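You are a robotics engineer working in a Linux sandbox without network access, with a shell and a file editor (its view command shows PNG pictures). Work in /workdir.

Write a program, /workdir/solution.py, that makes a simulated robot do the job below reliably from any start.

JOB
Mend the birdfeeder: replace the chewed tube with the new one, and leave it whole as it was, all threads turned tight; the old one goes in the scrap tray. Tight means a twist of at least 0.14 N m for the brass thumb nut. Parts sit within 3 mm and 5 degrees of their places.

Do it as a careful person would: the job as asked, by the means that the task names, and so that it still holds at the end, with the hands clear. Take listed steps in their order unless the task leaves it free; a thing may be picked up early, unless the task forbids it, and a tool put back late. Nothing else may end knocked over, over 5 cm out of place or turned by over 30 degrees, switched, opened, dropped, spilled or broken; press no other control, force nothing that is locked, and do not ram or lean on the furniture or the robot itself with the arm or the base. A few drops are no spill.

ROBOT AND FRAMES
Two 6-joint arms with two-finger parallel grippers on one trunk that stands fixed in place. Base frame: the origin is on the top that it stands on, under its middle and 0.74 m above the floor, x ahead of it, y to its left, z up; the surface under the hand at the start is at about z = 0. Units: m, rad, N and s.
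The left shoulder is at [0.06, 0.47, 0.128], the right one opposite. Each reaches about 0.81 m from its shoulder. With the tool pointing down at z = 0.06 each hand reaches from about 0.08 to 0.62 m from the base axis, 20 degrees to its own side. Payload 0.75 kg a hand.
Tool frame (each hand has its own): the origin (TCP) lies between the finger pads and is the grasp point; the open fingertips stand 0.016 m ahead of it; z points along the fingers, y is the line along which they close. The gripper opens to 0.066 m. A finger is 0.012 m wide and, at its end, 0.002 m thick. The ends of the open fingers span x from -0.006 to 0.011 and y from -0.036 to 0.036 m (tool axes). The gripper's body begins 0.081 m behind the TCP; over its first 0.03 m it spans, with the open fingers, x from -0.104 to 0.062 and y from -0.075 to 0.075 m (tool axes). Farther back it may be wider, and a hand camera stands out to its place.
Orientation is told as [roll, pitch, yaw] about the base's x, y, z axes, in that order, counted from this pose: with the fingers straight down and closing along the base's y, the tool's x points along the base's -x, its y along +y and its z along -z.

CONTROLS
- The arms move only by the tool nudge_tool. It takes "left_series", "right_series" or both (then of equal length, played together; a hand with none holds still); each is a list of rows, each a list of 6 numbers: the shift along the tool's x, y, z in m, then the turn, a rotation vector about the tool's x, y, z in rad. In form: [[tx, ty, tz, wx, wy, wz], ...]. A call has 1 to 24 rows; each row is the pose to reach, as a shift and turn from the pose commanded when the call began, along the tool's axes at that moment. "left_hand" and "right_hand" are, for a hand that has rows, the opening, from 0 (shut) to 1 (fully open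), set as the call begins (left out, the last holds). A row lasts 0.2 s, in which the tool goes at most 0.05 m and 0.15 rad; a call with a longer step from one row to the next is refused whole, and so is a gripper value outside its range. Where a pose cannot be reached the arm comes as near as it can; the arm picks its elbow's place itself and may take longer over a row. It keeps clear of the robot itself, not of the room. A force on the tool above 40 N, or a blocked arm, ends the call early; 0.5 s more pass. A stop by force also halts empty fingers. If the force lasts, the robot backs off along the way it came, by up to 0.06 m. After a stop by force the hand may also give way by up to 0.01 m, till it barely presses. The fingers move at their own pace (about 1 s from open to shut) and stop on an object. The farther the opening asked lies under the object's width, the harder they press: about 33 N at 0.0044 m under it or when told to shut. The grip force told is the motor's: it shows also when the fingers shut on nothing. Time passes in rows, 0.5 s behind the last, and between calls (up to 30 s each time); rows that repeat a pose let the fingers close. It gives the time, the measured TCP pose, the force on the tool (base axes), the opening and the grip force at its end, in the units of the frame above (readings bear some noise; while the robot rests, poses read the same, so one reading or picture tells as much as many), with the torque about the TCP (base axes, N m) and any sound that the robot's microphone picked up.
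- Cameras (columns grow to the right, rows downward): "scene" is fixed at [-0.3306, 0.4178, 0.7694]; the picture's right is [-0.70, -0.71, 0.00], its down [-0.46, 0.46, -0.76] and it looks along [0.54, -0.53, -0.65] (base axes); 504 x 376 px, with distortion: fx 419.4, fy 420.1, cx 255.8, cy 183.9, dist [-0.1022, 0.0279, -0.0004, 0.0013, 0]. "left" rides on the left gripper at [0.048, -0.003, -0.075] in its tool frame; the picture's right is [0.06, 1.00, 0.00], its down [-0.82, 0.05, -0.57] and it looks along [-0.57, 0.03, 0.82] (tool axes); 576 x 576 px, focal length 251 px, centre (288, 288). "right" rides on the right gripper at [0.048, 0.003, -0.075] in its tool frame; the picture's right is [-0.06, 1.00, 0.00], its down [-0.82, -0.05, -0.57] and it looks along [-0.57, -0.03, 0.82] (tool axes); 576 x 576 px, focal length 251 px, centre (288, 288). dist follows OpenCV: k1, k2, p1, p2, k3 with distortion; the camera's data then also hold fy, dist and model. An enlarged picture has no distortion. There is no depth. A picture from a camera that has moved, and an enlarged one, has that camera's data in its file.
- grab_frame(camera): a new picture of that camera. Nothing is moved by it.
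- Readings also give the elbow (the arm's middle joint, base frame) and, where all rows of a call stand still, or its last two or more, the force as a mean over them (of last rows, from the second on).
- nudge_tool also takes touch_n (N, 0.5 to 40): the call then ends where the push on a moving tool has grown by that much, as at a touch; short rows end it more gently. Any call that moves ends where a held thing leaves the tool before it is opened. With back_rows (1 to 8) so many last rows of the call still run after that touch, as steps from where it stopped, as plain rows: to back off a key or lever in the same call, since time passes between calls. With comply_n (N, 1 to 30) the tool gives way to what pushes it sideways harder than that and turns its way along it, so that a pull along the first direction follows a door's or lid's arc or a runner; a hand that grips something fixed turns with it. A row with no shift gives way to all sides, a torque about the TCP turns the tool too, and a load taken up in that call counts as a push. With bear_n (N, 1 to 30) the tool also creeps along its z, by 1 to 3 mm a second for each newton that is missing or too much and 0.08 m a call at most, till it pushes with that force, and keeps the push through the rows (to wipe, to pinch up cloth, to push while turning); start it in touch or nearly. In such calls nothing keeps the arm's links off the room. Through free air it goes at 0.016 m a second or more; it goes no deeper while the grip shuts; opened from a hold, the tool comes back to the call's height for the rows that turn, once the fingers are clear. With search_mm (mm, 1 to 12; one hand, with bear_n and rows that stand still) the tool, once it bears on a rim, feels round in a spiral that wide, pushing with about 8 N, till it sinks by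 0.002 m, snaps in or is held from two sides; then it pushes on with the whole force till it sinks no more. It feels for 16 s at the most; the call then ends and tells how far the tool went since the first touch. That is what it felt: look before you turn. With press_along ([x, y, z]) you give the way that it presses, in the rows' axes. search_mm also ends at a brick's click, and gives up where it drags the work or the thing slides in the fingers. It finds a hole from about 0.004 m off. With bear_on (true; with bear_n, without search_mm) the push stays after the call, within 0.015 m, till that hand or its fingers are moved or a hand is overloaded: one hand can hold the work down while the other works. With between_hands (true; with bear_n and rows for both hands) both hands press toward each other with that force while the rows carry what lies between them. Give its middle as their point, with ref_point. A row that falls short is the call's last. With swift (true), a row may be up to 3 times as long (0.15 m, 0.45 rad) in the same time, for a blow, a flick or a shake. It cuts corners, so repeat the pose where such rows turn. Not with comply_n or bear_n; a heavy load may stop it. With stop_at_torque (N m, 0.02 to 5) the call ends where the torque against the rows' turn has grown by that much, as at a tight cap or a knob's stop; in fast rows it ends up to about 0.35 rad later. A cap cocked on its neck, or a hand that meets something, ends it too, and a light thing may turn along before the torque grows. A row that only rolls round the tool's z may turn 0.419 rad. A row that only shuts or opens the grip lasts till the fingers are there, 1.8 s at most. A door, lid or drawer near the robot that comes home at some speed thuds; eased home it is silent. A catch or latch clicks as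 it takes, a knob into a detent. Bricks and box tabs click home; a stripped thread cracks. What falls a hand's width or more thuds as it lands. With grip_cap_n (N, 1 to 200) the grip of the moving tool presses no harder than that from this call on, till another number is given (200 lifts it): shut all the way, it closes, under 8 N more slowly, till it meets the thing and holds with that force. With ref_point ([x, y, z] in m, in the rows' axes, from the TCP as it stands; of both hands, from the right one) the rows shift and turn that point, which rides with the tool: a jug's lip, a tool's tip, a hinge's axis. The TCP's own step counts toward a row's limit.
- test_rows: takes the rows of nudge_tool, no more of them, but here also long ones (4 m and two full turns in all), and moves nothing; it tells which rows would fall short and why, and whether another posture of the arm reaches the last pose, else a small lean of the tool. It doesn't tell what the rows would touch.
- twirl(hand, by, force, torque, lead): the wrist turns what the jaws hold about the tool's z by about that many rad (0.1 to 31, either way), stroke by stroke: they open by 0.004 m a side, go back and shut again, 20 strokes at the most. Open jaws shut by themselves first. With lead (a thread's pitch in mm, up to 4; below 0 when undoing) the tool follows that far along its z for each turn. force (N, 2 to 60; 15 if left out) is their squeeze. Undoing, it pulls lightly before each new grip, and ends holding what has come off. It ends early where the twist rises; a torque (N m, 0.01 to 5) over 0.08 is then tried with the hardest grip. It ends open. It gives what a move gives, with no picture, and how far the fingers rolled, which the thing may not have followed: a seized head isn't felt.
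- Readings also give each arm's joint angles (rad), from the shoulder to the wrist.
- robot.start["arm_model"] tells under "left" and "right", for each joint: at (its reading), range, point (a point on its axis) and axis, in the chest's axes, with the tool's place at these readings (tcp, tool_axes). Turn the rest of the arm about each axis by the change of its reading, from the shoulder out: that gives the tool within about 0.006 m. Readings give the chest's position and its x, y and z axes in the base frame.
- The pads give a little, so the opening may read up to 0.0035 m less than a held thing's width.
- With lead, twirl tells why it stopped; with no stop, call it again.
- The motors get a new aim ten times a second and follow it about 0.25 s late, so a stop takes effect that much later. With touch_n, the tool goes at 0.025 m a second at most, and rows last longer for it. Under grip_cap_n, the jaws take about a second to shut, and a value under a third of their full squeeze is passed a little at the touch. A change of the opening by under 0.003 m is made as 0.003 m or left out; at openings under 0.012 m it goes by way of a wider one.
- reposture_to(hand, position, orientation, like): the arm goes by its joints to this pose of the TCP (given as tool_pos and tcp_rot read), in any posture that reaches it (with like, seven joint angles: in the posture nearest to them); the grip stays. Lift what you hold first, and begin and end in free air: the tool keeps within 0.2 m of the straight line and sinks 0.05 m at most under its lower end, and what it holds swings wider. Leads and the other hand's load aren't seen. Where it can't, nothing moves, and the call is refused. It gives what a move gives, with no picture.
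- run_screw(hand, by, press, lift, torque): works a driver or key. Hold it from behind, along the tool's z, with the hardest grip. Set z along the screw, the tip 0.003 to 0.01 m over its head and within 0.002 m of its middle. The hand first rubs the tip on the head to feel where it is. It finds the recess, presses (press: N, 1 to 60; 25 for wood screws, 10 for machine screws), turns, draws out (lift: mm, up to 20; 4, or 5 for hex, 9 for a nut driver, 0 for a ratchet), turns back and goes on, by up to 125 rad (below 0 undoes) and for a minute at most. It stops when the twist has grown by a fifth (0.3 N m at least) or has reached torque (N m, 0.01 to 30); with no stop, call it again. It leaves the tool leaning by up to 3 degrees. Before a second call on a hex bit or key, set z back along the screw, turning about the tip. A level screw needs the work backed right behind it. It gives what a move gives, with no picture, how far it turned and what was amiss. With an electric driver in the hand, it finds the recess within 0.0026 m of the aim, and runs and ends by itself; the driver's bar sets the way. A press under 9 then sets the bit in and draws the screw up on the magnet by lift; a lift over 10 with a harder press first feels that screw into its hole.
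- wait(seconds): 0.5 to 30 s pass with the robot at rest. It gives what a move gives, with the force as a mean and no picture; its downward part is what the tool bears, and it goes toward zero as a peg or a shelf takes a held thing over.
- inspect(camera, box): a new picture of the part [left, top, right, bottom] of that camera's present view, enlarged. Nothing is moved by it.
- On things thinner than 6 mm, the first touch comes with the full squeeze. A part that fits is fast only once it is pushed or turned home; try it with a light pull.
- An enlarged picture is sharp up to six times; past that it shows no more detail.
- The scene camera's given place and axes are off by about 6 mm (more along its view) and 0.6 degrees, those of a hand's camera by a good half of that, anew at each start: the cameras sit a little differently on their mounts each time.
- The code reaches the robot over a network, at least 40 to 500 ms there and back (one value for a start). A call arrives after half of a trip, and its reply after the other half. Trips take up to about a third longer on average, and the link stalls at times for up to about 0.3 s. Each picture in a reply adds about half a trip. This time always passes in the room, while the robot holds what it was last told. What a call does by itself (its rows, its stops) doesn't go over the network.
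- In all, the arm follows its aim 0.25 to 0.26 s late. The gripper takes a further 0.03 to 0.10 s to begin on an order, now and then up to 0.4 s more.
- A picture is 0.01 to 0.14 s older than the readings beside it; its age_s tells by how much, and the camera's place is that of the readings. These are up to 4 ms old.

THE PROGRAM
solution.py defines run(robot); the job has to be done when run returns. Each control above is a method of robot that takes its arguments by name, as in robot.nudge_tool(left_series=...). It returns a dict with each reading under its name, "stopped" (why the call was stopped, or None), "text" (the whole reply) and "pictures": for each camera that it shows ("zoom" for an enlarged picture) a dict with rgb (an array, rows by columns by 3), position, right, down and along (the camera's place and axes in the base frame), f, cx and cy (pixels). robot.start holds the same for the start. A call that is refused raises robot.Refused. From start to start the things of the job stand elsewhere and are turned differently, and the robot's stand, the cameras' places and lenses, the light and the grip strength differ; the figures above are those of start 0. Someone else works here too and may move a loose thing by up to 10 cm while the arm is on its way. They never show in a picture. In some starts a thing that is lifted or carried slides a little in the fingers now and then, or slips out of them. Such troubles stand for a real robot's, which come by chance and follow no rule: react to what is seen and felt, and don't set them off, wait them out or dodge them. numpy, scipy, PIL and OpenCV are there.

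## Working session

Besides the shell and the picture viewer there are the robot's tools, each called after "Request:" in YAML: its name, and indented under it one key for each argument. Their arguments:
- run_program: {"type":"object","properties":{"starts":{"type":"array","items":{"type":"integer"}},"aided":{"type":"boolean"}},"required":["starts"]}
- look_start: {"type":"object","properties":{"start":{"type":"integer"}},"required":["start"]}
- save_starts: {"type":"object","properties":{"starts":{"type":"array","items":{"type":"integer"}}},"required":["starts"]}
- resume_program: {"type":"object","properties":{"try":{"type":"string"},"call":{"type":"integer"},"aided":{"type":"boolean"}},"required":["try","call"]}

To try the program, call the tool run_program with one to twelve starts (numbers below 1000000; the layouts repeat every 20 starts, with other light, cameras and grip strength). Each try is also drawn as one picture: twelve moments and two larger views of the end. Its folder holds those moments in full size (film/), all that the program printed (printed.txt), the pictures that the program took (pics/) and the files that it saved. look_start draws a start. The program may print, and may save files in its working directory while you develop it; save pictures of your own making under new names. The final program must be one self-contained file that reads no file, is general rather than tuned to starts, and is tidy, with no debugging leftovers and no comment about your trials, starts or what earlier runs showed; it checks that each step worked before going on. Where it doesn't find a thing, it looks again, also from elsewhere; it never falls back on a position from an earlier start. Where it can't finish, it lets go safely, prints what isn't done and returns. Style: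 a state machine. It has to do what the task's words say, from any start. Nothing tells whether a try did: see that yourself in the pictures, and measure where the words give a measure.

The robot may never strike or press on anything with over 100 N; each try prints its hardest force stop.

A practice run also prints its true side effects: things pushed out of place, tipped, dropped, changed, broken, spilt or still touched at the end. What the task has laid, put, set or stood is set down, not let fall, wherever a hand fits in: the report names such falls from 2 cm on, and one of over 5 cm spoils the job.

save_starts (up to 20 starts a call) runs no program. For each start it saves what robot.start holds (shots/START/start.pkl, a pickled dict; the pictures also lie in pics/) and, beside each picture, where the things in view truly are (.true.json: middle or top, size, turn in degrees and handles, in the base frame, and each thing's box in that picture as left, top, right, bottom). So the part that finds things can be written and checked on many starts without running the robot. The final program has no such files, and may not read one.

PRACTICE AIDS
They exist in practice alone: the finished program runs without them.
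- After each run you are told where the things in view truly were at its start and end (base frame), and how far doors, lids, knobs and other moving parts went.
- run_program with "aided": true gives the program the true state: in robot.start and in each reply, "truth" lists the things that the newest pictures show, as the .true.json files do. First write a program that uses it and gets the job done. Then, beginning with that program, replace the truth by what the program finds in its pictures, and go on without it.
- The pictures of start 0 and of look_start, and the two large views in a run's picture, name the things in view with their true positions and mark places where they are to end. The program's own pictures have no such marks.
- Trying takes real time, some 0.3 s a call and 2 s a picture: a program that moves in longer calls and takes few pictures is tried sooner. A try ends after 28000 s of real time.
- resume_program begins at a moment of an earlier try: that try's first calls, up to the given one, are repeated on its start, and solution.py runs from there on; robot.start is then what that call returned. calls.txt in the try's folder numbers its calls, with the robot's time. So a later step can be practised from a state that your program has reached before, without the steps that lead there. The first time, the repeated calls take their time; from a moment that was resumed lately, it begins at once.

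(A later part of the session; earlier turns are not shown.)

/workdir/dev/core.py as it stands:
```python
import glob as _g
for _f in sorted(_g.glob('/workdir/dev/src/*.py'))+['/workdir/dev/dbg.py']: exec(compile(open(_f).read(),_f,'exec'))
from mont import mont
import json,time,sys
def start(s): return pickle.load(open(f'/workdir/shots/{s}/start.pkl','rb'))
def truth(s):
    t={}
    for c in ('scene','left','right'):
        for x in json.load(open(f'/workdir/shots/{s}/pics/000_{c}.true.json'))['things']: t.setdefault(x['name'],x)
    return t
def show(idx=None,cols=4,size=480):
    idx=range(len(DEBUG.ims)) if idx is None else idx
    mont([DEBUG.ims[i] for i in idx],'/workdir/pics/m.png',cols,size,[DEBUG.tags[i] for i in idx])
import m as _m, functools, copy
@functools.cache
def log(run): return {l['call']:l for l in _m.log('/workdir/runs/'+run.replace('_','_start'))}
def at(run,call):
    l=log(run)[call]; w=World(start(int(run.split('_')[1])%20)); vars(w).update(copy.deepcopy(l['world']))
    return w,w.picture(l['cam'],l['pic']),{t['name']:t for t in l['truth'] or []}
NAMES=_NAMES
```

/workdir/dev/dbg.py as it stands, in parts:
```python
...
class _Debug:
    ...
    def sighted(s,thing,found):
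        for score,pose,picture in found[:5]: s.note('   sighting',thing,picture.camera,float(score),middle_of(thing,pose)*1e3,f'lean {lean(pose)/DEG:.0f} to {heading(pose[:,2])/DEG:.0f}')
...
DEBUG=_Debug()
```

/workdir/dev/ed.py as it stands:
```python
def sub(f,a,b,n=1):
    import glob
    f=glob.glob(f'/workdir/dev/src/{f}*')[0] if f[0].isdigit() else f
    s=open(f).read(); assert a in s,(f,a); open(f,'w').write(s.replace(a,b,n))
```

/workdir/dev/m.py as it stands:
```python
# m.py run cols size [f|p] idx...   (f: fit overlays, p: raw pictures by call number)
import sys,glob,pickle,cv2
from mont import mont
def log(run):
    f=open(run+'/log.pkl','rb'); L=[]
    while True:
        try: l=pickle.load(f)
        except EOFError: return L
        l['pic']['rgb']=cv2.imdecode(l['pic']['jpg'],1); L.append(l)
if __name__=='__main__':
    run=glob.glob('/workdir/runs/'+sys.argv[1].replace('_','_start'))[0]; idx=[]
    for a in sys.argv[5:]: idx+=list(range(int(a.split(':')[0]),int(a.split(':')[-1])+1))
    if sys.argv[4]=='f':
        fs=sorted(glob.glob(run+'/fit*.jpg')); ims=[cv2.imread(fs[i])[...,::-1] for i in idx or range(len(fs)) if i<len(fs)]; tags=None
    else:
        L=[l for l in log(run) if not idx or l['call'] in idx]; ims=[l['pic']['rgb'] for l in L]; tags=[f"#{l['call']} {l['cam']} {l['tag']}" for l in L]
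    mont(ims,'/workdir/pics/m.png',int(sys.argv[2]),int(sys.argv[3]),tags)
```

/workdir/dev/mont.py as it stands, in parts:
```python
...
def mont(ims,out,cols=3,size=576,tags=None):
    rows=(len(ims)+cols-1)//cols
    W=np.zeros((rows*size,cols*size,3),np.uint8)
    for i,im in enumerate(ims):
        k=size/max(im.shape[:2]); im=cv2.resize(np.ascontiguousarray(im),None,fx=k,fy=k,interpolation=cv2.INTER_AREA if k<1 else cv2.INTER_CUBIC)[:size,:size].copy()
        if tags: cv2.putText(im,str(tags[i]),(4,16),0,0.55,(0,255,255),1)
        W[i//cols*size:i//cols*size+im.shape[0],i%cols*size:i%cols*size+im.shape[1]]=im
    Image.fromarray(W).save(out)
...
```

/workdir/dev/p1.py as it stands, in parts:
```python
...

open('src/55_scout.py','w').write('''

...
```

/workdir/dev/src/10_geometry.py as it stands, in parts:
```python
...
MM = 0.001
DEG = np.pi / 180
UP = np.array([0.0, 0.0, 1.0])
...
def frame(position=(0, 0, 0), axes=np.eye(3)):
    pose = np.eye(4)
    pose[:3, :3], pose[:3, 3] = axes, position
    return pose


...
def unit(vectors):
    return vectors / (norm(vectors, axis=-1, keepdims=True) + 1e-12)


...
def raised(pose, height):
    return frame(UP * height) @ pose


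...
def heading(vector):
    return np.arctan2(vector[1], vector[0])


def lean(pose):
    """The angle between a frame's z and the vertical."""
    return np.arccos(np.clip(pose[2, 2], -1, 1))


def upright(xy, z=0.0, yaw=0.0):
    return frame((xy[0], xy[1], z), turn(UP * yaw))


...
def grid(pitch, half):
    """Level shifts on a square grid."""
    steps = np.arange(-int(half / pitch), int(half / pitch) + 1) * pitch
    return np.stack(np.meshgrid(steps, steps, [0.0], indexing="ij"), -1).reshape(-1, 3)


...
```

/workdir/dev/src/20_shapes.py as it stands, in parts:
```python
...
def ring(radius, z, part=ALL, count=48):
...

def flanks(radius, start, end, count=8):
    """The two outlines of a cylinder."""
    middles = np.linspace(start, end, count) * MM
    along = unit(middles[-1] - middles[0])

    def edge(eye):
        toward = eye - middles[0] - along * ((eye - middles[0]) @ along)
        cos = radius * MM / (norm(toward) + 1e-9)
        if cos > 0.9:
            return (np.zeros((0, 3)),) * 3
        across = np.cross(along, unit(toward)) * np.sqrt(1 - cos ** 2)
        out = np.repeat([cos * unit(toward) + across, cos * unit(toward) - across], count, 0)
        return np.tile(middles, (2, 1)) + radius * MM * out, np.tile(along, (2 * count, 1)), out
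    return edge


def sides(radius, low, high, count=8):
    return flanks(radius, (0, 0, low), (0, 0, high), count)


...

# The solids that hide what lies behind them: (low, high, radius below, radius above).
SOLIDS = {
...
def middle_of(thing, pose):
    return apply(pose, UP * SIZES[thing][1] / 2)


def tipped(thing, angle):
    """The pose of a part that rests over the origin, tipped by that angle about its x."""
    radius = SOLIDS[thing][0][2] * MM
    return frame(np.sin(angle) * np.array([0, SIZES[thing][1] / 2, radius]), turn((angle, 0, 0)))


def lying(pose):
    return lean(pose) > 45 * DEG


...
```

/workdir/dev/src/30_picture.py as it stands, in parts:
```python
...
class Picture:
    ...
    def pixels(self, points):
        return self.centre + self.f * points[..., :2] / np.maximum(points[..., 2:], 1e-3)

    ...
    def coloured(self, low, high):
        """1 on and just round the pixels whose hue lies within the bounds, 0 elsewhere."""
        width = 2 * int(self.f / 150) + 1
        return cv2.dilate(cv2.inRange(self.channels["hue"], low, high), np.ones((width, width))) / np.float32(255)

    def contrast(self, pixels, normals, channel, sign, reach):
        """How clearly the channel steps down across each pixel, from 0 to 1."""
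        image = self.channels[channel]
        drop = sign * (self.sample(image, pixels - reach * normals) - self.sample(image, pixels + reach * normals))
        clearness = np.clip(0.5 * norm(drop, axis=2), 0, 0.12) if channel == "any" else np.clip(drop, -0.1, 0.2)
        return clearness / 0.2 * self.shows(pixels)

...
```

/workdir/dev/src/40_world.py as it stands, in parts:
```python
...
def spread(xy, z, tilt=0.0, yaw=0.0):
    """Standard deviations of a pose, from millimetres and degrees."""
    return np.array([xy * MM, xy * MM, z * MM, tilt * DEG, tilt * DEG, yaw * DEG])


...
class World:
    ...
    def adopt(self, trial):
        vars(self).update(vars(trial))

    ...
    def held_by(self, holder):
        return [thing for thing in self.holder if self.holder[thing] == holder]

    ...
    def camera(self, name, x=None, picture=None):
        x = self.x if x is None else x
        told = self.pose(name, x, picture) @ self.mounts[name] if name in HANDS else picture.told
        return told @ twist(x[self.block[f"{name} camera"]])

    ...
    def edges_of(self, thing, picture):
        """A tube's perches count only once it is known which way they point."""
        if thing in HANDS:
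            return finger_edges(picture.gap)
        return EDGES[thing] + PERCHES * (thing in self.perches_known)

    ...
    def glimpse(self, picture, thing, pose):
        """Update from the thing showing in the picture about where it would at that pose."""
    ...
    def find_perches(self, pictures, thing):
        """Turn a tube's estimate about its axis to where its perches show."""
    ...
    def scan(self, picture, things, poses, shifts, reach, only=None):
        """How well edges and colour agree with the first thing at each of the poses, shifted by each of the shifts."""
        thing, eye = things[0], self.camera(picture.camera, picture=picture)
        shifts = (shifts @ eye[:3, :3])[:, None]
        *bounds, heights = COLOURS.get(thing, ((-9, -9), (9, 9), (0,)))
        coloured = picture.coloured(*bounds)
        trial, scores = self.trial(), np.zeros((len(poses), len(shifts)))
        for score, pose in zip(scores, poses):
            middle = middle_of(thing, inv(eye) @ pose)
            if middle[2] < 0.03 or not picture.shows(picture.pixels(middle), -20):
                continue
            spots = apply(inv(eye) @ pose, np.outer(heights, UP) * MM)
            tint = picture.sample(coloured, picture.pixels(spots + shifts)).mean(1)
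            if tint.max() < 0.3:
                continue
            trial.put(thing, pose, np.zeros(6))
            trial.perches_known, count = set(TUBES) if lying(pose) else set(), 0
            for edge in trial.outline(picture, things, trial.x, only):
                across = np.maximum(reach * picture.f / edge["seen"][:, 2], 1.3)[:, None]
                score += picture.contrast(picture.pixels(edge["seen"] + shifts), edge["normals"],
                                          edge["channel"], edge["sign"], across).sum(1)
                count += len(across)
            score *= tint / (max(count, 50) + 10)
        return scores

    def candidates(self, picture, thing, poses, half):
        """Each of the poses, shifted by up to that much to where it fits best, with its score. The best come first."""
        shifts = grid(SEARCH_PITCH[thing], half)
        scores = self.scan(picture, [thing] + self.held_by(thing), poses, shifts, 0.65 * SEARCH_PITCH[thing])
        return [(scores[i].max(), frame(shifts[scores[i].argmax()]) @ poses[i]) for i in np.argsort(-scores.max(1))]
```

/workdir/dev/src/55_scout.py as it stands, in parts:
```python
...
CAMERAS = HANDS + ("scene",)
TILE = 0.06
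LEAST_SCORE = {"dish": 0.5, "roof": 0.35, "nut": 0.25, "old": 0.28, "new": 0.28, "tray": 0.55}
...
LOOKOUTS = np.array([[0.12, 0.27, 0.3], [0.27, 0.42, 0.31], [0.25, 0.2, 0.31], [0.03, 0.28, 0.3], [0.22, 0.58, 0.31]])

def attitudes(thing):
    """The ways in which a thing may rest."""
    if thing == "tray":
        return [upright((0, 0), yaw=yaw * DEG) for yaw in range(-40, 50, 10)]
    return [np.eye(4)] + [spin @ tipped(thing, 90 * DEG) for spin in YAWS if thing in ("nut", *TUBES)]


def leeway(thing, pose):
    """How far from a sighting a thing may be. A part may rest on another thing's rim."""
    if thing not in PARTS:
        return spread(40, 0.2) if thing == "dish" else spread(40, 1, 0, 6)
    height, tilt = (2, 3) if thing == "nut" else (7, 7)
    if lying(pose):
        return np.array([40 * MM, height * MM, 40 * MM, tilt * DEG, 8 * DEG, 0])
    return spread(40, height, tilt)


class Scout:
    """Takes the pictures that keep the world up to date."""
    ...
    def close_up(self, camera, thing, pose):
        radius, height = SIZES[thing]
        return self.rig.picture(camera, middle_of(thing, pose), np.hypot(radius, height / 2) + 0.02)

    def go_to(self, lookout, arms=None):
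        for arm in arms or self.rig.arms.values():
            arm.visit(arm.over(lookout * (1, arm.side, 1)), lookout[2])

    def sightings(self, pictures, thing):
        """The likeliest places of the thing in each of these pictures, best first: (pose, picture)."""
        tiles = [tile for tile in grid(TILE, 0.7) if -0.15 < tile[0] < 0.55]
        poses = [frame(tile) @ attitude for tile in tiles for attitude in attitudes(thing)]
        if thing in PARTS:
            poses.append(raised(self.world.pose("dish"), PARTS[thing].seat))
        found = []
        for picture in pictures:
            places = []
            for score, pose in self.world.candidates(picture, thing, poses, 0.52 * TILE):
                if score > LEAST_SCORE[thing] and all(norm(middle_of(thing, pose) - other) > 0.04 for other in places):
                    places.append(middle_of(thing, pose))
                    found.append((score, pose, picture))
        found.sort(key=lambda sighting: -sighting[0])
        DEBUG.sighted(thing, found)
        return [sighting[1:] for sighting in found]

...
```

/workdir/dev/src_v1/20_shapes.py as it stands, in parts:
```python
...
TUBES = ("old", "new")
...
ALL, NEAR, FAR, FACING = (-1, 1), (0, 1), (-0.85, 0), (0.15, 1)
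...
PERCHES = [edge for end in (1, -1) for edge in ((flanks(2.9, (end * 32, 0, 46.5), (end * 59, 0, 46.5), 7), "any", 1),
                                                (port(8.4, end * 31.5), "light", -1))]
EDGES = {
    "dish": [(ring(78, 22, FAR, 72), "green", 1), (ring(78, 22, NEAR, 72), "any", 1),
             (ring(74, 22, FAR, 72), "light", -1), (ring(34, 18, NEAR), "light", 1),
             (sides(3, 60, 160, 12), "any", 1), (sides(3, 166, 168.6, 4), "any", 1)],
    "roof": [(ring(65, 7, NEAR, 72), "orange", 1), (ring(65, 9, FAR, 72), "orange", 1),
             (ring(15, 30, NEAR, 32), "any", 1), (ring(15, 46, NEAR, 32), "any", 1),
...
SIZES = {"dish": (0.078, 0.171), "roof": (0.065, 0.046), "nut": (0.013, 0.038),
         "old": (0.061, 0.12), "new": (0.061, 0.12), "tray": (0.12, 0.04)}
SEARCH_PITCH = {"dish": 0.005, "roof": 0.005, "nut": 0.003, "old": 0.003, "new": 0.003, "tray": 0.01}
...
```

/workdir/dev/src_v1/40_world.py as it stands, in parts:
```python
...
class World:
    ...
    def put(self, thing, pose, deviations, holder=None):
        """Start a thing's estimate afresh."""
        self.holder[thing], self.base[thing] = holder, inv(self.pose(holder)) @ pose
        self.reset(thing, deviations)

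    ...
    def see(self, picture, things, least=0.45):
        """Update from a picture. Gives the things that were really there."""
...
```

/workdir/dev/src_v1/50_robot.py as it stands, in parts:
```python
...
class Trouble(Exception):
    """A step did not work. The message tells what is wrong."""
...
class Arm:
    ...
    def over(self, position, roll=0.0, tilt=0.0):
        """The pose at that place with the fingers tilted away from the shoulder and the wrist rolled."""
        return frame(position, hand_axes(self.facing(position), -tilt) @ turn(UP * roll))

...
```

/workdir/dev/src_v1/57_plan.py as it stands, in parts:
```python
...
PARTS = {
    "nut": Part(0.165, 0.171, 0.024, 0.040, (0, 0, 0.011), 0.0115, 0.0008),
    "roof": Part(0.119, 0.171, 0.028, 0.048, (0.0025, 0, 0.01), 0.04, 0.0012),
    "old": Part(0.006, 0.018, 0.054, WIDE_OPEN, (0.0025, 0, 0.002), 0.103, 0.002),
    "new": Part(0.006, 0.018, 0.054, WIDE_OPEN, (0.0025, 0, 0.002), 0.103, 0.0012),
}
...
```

```bash
cat /tmp/a.txt /tmp/b.txt | cut -c1-220; cat /tmp/bash_jobs.1000/06ff3e9e136f/rc 2>/dev/null
```

```text
nut 0 t90 9s s0.85* l0.69* r0.64 l0.64 s0.58 r0.49 | s 0.70 0.63 0.36 e[-11  -9   6] 11/-101 | l 0.57 0.76 0.85 e[-6 -2 -2] 90/25
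nut 1 t90 8s s0.83* l0.74* r0.68 l0.61 r0.52 s0.52 | s 0.62 0.66 0.30 e[10 11 -5] 106/126 | l 0.54 0.39
nut 4 t90 5s s0.77* r0.51* l0.43 r0.38 l0.35* | s 0.65 0.49 | r 0.47 0.41 | l 0.45 0.38
nut 6 t90 6s s0.72 r0.57 l0.56* l0.50 r0.40 s0.38* | l 0.47 0.69 0.71 e[ 6 13  7] 1/111 | s 0.30 0.75 0.42 e[ 7 24  0] 90/67
nut 9 t90 6s s0.54 r0.53* r0.53 l0.44 l0.37* s0.30 | r 0.78 0.69 0.32 e[-2 -7  7] 6/-111 | l 0.59 0.77 0.73 e[3 0 0] 91/61
nut 13 t90 8s l0.81* s0.69 s0.59 r0.59 l0.59 r0.57* | l 0.60 0.47 | r 0.48 0.69 0.38 e[ 11 -18   0] 87/-3
nut 19 t90 6s s0.65* s0.62 r0.58 l0.57* r0.56* l0.44 | s 0.58 0.62 0.33 e[13  1  6] 5/-84 | l 0.54 0.72 0.62 e[5 2 1] 90/-153 | r 0.57 0.80 0.72 e[ 5  3 -2] 92/-154
roof 0 t14 1s l0.58* s0.57* r0.54* s0.36 | l 0.49 0.94 0.98 e[-8 -2 -1] 15/-1 | s 0.50 0.93 0.98 e[-6 -1 -1] 15/-1 | r 0.50 0.86 0.98 e[-4  0  0] 15/-0
roof 1 t0 1s s0.80* l0.75* r0.49* s0.37 s0.36 | s 0.86 0.98 1.00 e[ 9 -1  0] 0/-46 | l 0.84 1.00 1.00 e[ 9 -2  1] 1/-12 | r 0.55 0.72 1.00 e[ 9 -2  0] 0/-101
roof 4 t0 1s r0.76* s0.73* l0.71* l0.41 l0.37 l0.36 | r 0.74 0.99 0.99 e[4 1 0] 0/-83 | s 0.78 0.97 0.99 e[5 1 0] 0/-178 | l 0.74 0.93 0.99 e[4 1 0] 0/109
roof 9 t11 1s l0.69* s0.58* s0.43 s0.36 s0.36 s0.35 | l 0.54 0.98 0.97 e[2 0 1] 11/75 | s 0.56 0.98 0.97 e[3 1 0] 11/75
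roof 13 t12 1s s0.69* l0.68* r0.52* s0.43 s0.41 s0.35 | s 0.56 0.93 0.99 e[ 5 -2  1] 12/45 | l 0.60 0.96 0.99 e[ 4 -3  1] 12/45 | r 0.48 0.94 0.99 e[ 2 -4  0] 12/44
roof 19 t144 1s 
old 0 t80 51s s0.50 l0.38 s0.37* l0.37 r0.35* r0.33 | s 0.32 0.29 | r 0.34 0.53
old 1 t0 69s l0.66* s0.53* r0.47* r0.42 l0.41 l0.40 | l 0.76 0.94 0.96 e[ 4 -1  1] 0/-78 | s 0.73 0.98 0.96 e[ 4 -1  0] 0/-81 | r 0.46 0.99 0.96 e[ 4 -2  1] 0/-97
old 4 t90 38s s0.56* l0.42 r0.40* l0.37 l0.34 s0.33 | s 0.62 0.85 0.63 e[0 2 2] 90/-73 | r 0.37 0.59 0.51 e[ 6 -7 -3] 89/107
old 9 t90 41s s0.57* l0.47* r0.46* s0.40 s0.39 s0.39 | s 0.57 0.83 0.75 e[ 0 -2  2] 91/123 | l 0.47 0.56 0.17 e[-3  9  3] 86/-54 | r 0.46 0.78 0.78 e[ 1 -2  3] 91/123
old 13 t95 58s s0.48 s0.46 s0.46 l0.43* s0.42 s0.41 | l 0.37 0.32
old 19 t90 39s l0.40 s0.40 s0.38 r0.36 l0.33* l0.32 | l 0.42 0.89 0.65 e[12 14  1] 90/-135
new 0 t90 205s s0.56* l0.48* r0.47* s0.46 s0.42 r0.40 | s 0.50 0.91 0.65 e[-4 15  0] 90/-94 | l 0.49 0.88 0.66 e[-3 15  1] 90/-94 | r 0.34 0.55
new 4 t90 203s r0.54* s0.45* l0.44 s0.41 l0.41 l0.41* | r 0.57 0.89 0.94 e[3 0 1] 90/-116 | s 0.42 0.62 0.93 e[4 0 1] 91/-116 | l 0.40 0.63 0.48 e[3 1 3] 94/-114
new 13 t0 206s l0.59* r0.48* s0.43 l0.40 l0.39 r0.39 | l 0.67 0.98 0.98 e[ 2 -2  1] 0/136 | r 0.68 0.96 0.98 e[ 2 -3  1] 0/-44
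new 19 t90 207s l0.59* r0.51* s0.51 s0.47* r0.45 l0.42 | l 0.57 0.61 0.47 e[ 0 11  2] 90/-66 | r 0.45 0.77 0.81 e[4 5 0] 90/114 | s 0.42 0.75 0.65 e[4 5 0] 90/114
0
```

```bash
cd /workdir/dev; cat > p2.py <<'EOF'
from ed import sub
sub('20','''def flanks(''','''def rim(radius, z, way, count=48):
    """The outline of a cylinder's upper (way 1) or lower (way -1) end."""
    far, near = ring(radius, z, (-1, 0), count), ring(radius, z, NEAR, count)

    def edge(eye):
        points, tangents, outward = (far if way * (eye[2] - z * MM) > 0 else near)(eye)
        return points, tangents, outward * (1, 1, 0) + way * UP
    return edge


def flanks(''')
sub('20','''# The solids that hide''','''# The edges of the parts that may come to lie on their side, when they do.
LYING_EDGES = {
    "nut": [(rim(12.6, 16.5, 1), "brass", 1), (rim(12.6, 0, -1), "brass", 1), (sides(13, 2, 14.5, 12), "brass", 1)],
    **{thing: EDGES[thing] + [(rim(28, 0, -1), "any", 1), (sides(28, 3, 100), "any", 1)] for thing in TUBES},
}

# The solids that hide''')
sub('40','''        return EDGES[thing] + PERCHES * (thing in self.perches_known)''','''        fallen = thing in LYING_EDGES and lying(self.pose(thing))
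        return (LYING_EDGES if fallen else EDGES)[thing] + PERCHES * (thing in self.perches_known)''')
sub('30','int(self.f / 150)','int(self.f / 220)')
sub('40','''            if tint.max() < 0.3:
                continue
''','''            likely = tint > 0.35
            if not likely.any():
                continue
''')
sub('40','''                score += picture.contrast(picture.pixels(edge["seen"] + shifts), edge["normals"],
                                          edge["channel"], edge["sign"], across).sum(1)''','''                score[likely] += picture.contrast(picture.pixels(edge["seen"] + shifts[likely]), edge["normals"],
                                                  edge["channel"], edge["sign"], across).sum(1)''')
sub('40','''    def candidates(self, picture, thing, poses, half):
        """Each of the poses, shifted by up to that much to where it fits best, with its score. The best come first."""
        shifts = grid(SEARCH_PITCH[thing], half)
        scores = self.scan(picture, [thing] + self.held_by(thing), poses, shifts, 0.65 * SEARCH_PITCH[thing])
''','''    def candidates(self, picture, thing, poses, pitch, half):
        """Each of the poses, shifted on a grid to where it fits best, with its score. The best come first."""
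        shifts = grid(pitch, half)
        scores = self.scan(picture, [thing] + self.held_by(thing), poses, shifts, 0.65 * pitch)
''')
s=open('src/55_scout.py').read()
a=s.index('def attitudes'); b=s.index('def leeway')
s=s[:a]+'''def attitudes(thing):
    """The ways in which a thing may stand."""
    return [upright((0, 0), yaw=yaw * DEG) for yaw in (range(-40, 50, 10) if thing == "tray" else [0])]


def fallen_attitudes(thing, step, rolls=(0,)):
    """The ways in which a thing may lie."""
    return [upright((0, 0), yaw=yaw * DEG) @ tipped(thing, 90 * DEG) @ upright((0, 0), yaw=roll * DEG)
            for yaw in range(0, 360, step) for roll in rolls if thing in LYING_EDGES]


'''+s[b:s.index('    def sightings')]+'''    def sightings(self, pictures, thing, resting, pitch):
        """The likeliest places of the thing in these pictures, best first: (pose, picture)."""
        tiles = [tile for tile in grid(TILE, 0.7) if -0.15 < tile[0] < 0.55]
        poses = [frame(tile) @ attitude for tile in tiles for attitude in resting]
        if thing in PARTS:
            poses.append(raised(self.world.pose("dish"), PARTS[thing].seat))
        last = self.world.pose(thing if thing in self.world.holder else "dish")[:2, 3]
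        found = []
        for picture in pictures:
            places = []
            for score, pose in self.world.candidates(picture, thing, poses, pitch, 0.52 * TILE):
                place = middle_of(thing, pose)
                if score > LEAST_SCORE[thing] and all(norm(place - other) > 0.04 for other in places):
                    places.append(place)
                    found.append((score - 0.4 * max(norm(place[:2] - last), 0.3), pose, picture))
        found.sort(key=lambda sighting: -sighting[0])
        DEBUG.sighted(thing, found)
        return [sighting[1:] for sighting in found]

    def examine(self, thing, pose, camera):
        """Enlarge a sighting and try all attitudes. Gives the better sighting, or None."""
        picture, (radius, _) = self.close_up(camera, thing, pose), SIZES[thing]
        resting = attitudes(thing) + fallen_attitudes(thing, 6, (-22, 0, 22) if thing in TUBES else (0,))
        poses = [pose] + [upright(middle_of(thing, pose)) @ attitude for attitude in resting]
        pitch = min(SEARCH_PITCH[thing], radius / 8)
        score, pose = self.world.candidates(picture, thing, poses, pitch, radius / 3 + 0.02)[0]
        DEBUG.sighted(thing, [(score, pose, picture)])
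        return (pose, picture) if score > LEAST_SCORE[thing] else None

    def overlook(self, thing, pose):
        """Examine a sighting from above. The second view also tells a part from a picture of one."""
        place = middle_of(thing, pose)[:2] + self.world.random.normal(0, 0.02, 2)
        arm = min(self.rig.arms.values(), key=lambda arm: norm(arm.chain.shoulder[:2] - place))
        before, way = arm.pose, place - arm.chain.shoulder[:2]
        spots = arm.chain.shoulder[:2] + np.outer(np.linspace(0.18, 0.4, 23), unit(way))
        spot = min(spots[norm(spots, axis=1) > 0.18], key=lambda spot: norm(spot - place))
        arm.visit(arm.over(np.r_[spot, 0.3]), 0.3)
        sighting = self.examine(thing, pose, arm.hand)
        arm.visit(before, 0.3)
        return sighting

    def accept(self, thing, pose, picture):
        """Fit the thing's edges at a sighting, and believe it if they are there."""
        trial = self.world.trial()
        trial.put(thing, pose, leeway(thing, pose))
        trial.perches_known.discard(thing)
        trial.glimpse(picture, thing, pose)
        if thing not in trial.see(picture, [thing] + trial.held_by(thing), least=0.55):
            return False
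        if thing in TUBES:
            trial.find_perches([picture], thing)
        self.world.adopt(trial)
        return True

    def find(self, thing):
        """Search the whole table, from one lookout after the other, for the thing standing and then lying."""
        pitch = SEARCH_PITCH[thing]
        searches = [(attitudes(thing), pitch)]
        if thing in LYING_EDGES:
            searches.append((fallen_attitudes(thing, 15), pitch * (1 + (thing in TUBES))))
        for lookout in LOOKOUTS:
            self.go_to(lookout)
            pictures = [self.rig.picture(camera) for camera in CAMERAS]
            for search in searches:
                for pose, picture in self.sightings(pictures, thing, *search)[:4]:
                    sighting = self.examine(thing, pose, picture.camera)
                    if sighting and thing in PARTS:
                        sighting = self.overlook(thing, sighting[0])
                    if sighting and self.accept(thing, *sighting):
                        return
        raise Trouble(f"the {NAMES[thing]} cannot be found")
'''
open('src/55_scout.py','w').write(s)
EOF
python3 p2.py
cat > f1.py <<'EOF'
from core import *
def world_at(run,call):
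    w,p,T=at(run,call); w.random=np.random.default_rng(0); return w,p,T
ims=[];tags=[]
for t in sys.argv[1].split(','):
  for s in map(int,sys.argv[2].split(',')):
    run=f'019_{s}'; L=log(run)
    calls=lambda tag:[c for c,l in L.items() if l['tag']==f'{tag} {t}']
    if not calls('ZOOM3') or (s,t)==(6,'roof'): continue
    w,pz,T=world_at(run,calls('ZOOM3')[0]); C=np.array(T[NAMES[t]]['centre']); w.put(t,upright(C),spread(1,1))
    sc=Scout(type('R',(),dict(world=w))); 
    pics=[world_at(run,c)[1] for c in calls('WHOLE1')+calls('WHOLE2')[-1:]]
    zoom={p.camera:p for p in [world_at(run,c)[1] for c in calls('ZOOM1')+calls('ZOOM2')[-1:]]}; zoom['v']=pz
    got=[]; DEBUG.sighted=lambda th,f: got.append(f); t0=time.time(); sc.close_up=lambda c,th,P: zoom[c]
    o=f"{t} {s} t{T[NAMES[t]]['tilt']}"
    if len(sys.argv)>3:
      for se in ((attitudes(t),SEARCH_PITCH[t]),(fallen_attitudes(t,15),SEARCH_PITCH[t]*(1+(t in TUBES)))):
        sc.sightings(pics,t,*se)
        o+=f" [{time.time()-t0:.0f}s "+' '.join(f"{p.camera[0]}{x*100+12:.0f}{'*' if norm(middle_of(t,P)-C)<.035 else ''}" for x,P,p in got[-1][:4])+']'
    for c in zoom:
        r=sc.examine(t,upright(C),c); x,Q,_=got[-1][0]; o+=f" | {c[0]}{x*100:.0f} {lean(Q)/DEG:.0f}/{heading(Q[:,2])/DEG:.0f}"
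    ok=sc.accept(t,Q,pz); Q=w.pose(t)
    o+=f" fit {DEBUG.tags[-1].split(':')[-1]} e{np.round((middle_of(t,Q)-C)*1e3).astype(int)} {lean(Q)/DEG:.0f}/{heading(Q[:,2])/DEG:.0f}"
    ims.append(DEBUG.ims[-1]); tags.append(f'{s} {t}')
    print(o,flush=True); log.cache_clear(); DEBUG.ims.clear()
pickle.dump((ims,tags),open(f'/tmp/f1_{sys.argv[1]}.pkl','wb'))
EOF
export OMP_NUM_THREADS=1 OPENBLAS_NUM_THREADS=1; (python3 f1.py nut,old 0,1,4,6,9,13,19 1 > /tmp/a.txt 2>&1 &  python3 f1.py new 0,4,13,19 1 > /tmp/b.txt 2>&1; wait); cat /tmp/a.txt /tmp/b.txt | cut -c1-220
python3 -c "
from core import *
a=pickle.load(open('/tmp/f1_nut,old.pkl','rb'));b=pickle.load(open('/tmp/f1_new.pkl','rb'));mont(a[0]+b[0],'/workdir/pics/m.png',7,230,None)"
```

```text
Still running in the background as job /tmp/bash_jobs.1000/398ededb2fdf (pid 5565).
```

View /workdir/pics/m.png

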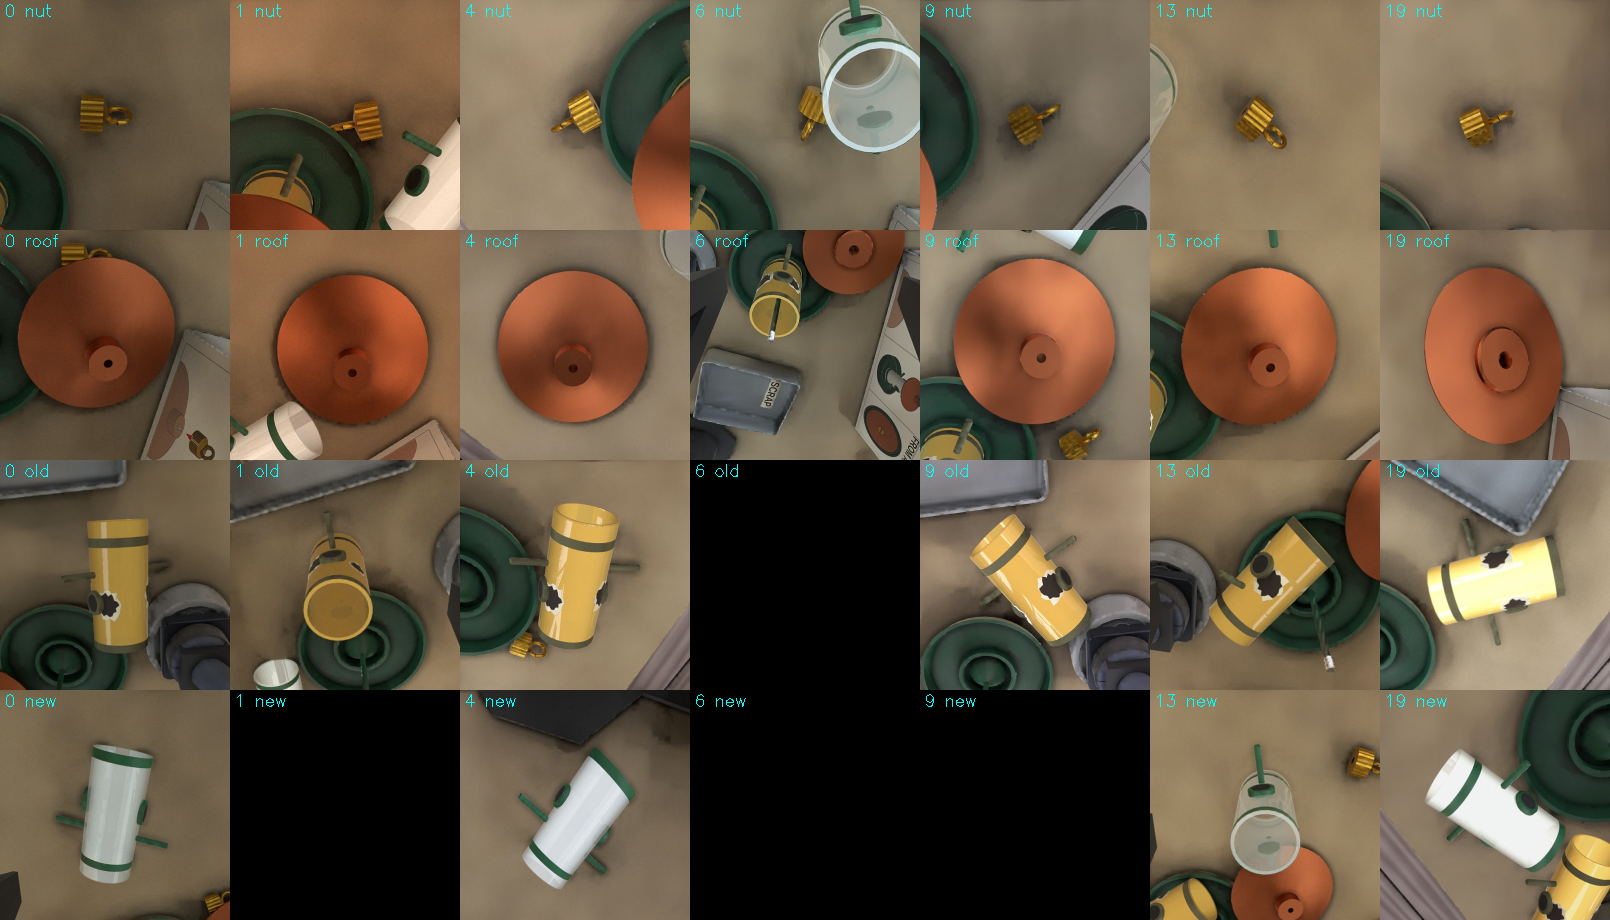

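```bash
ls /tmp/bash_jobs.1000/398ededb2fdf; cat /tmp/bash_jobs.1000/398ededb2fdf/rc; cat /tmp/a.txt | cut -c1-200 | tail -40; echo; cat /tmp/b.txt | cut -c1-200| tail -20; ps aux | grep f1.py | head
```

```text
pid
stderr
stdout
waiter
nut 0 t90 [0s s82* l69* l64 s57] [5s s84* l79* s66 r64] | l75 90/24 | r0 0/0 | s84 90/24 | v80 90/30 fit 0.95 e[-6 -2 -3] 91/25
nut 1 t90 [0s s83* l74* r68 l61] [5s s87* l84* r75 s64] | l88 90/-144 | r0 0/0 | s87 90/-138 | v87 90/-144 fit 0.97 e[ 8 -1  1] 89/-143
nut 4 t90 [0s s77* r51* l43 r38] [4s r64* s61* l55 r40] | l48 90/12 | r69 90/6 | s70 90/-12 | v60 90/-0 fit 0.81 e[ 4 -1  5] 82/-0
nut 6 t90 [0s s72 r57 l56* l50] [4s s68 r66 l54 l53*] | l59 90/-78 | r0 0/0 | s27 90/174 | v49 90/-84 fit 1.00 e[6 2 0] 91/-87
nut 9 t90 [0s s54 r53 r45* l44] [4s s63 r60* l58 r58] | l85 90/60 | r80 90/60 | s0 0/0 | v86 90/60 fit 1.00 e[2 1 0] 91/61
nut 13 t90 [0s l81* s67 r59 l56] [5s l78* r74* r72 s72] | l82 90/12 | r65 90/-0 | s17 90/-132 | v61 90/6 fit 0.76 e[ 5 -4  2] 87/10
nut 19 t90 [0s s62 r58 r56* s55*] [5s r84* s76* r59 l54] | l84 90/-162 | r72 90/-156 | s78 90/-162 | v84 90/-156 fit 0.89 e[5 2 0] 91/-154
old 0 t80 [1s l19] [44s s40* r39 l37 r36*] | l47 90/-90 | r33 90/90 | s36 90/-102 | v34 90/96 fit 0.78 e[-6  1  2] 79/87
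old 1 t0 [2s l66* s53* r47* r31] [56s s44 r42 r41 l40] | l62 0/0 | r47 0/0 | s60 0/0 | v63 0/0 fit 0.99 e[ 4 -2  2] 0/-100
old 4 t90 [1s ] [36s s56* l42 r41* l35*] | l31 90/-66 | r38 90/-72 | s60 90/-72 | v50 90/-72 fit 0.80 e[ 1  1 -1] 89/-73
old 9 t90 [1s ] [36s s54* r53* l44* s36] | l46 90/120 | r47 90/120 | s63 90/126 | v53 90/126 fit 0.78 e[0 0 0] 90/123
old 13 t95 [2s s35 s26 s22 s18] [44s l43 r41 s40* s39] | l39 90/-168 | r43 90/36 | s41 90/90 | v43 90/-156 fit 0.34 e[ 0  0 13] 0/0
old 19 t90 [1s ] [27s l41 l37* r35* l27] | l42 90/36 | r38 90/48 | s30 90/-144 | v34 90/42 fit 0.84 e[2 4 0] 90/45

new 0 t90 [5s ] [206s s53* s49 r48* l44*] | l44 90/-96 | r40 90/84 | s50 90/84 | v45 90/-96 fit 0.67 e[-3 15  0] 90/-94
new 4 t90 [6s l16 s5] [196s r53* s45* l45 l43*] | l43 90/-114 | r64 90/-114 | s53 90/-114 | v67 90/-114 fit 0.89 e[4 0 0] 90/-116
new 13 t0 [5s l59* r48* s31* r25] [178s r44 l44 l43 r43] | l64 0/0 | r69 0/0 | s67 0/0 | v71 0/0 fit 0.97 e[ 2 -2  1] 0/103
agent     5605  0.0  0.0   4320  2636 ?        S    19:21   0:00 grep f1.pycat: /tmp/bash_jobs.1000/398ededb2fdf/rc: No such file or directory
```

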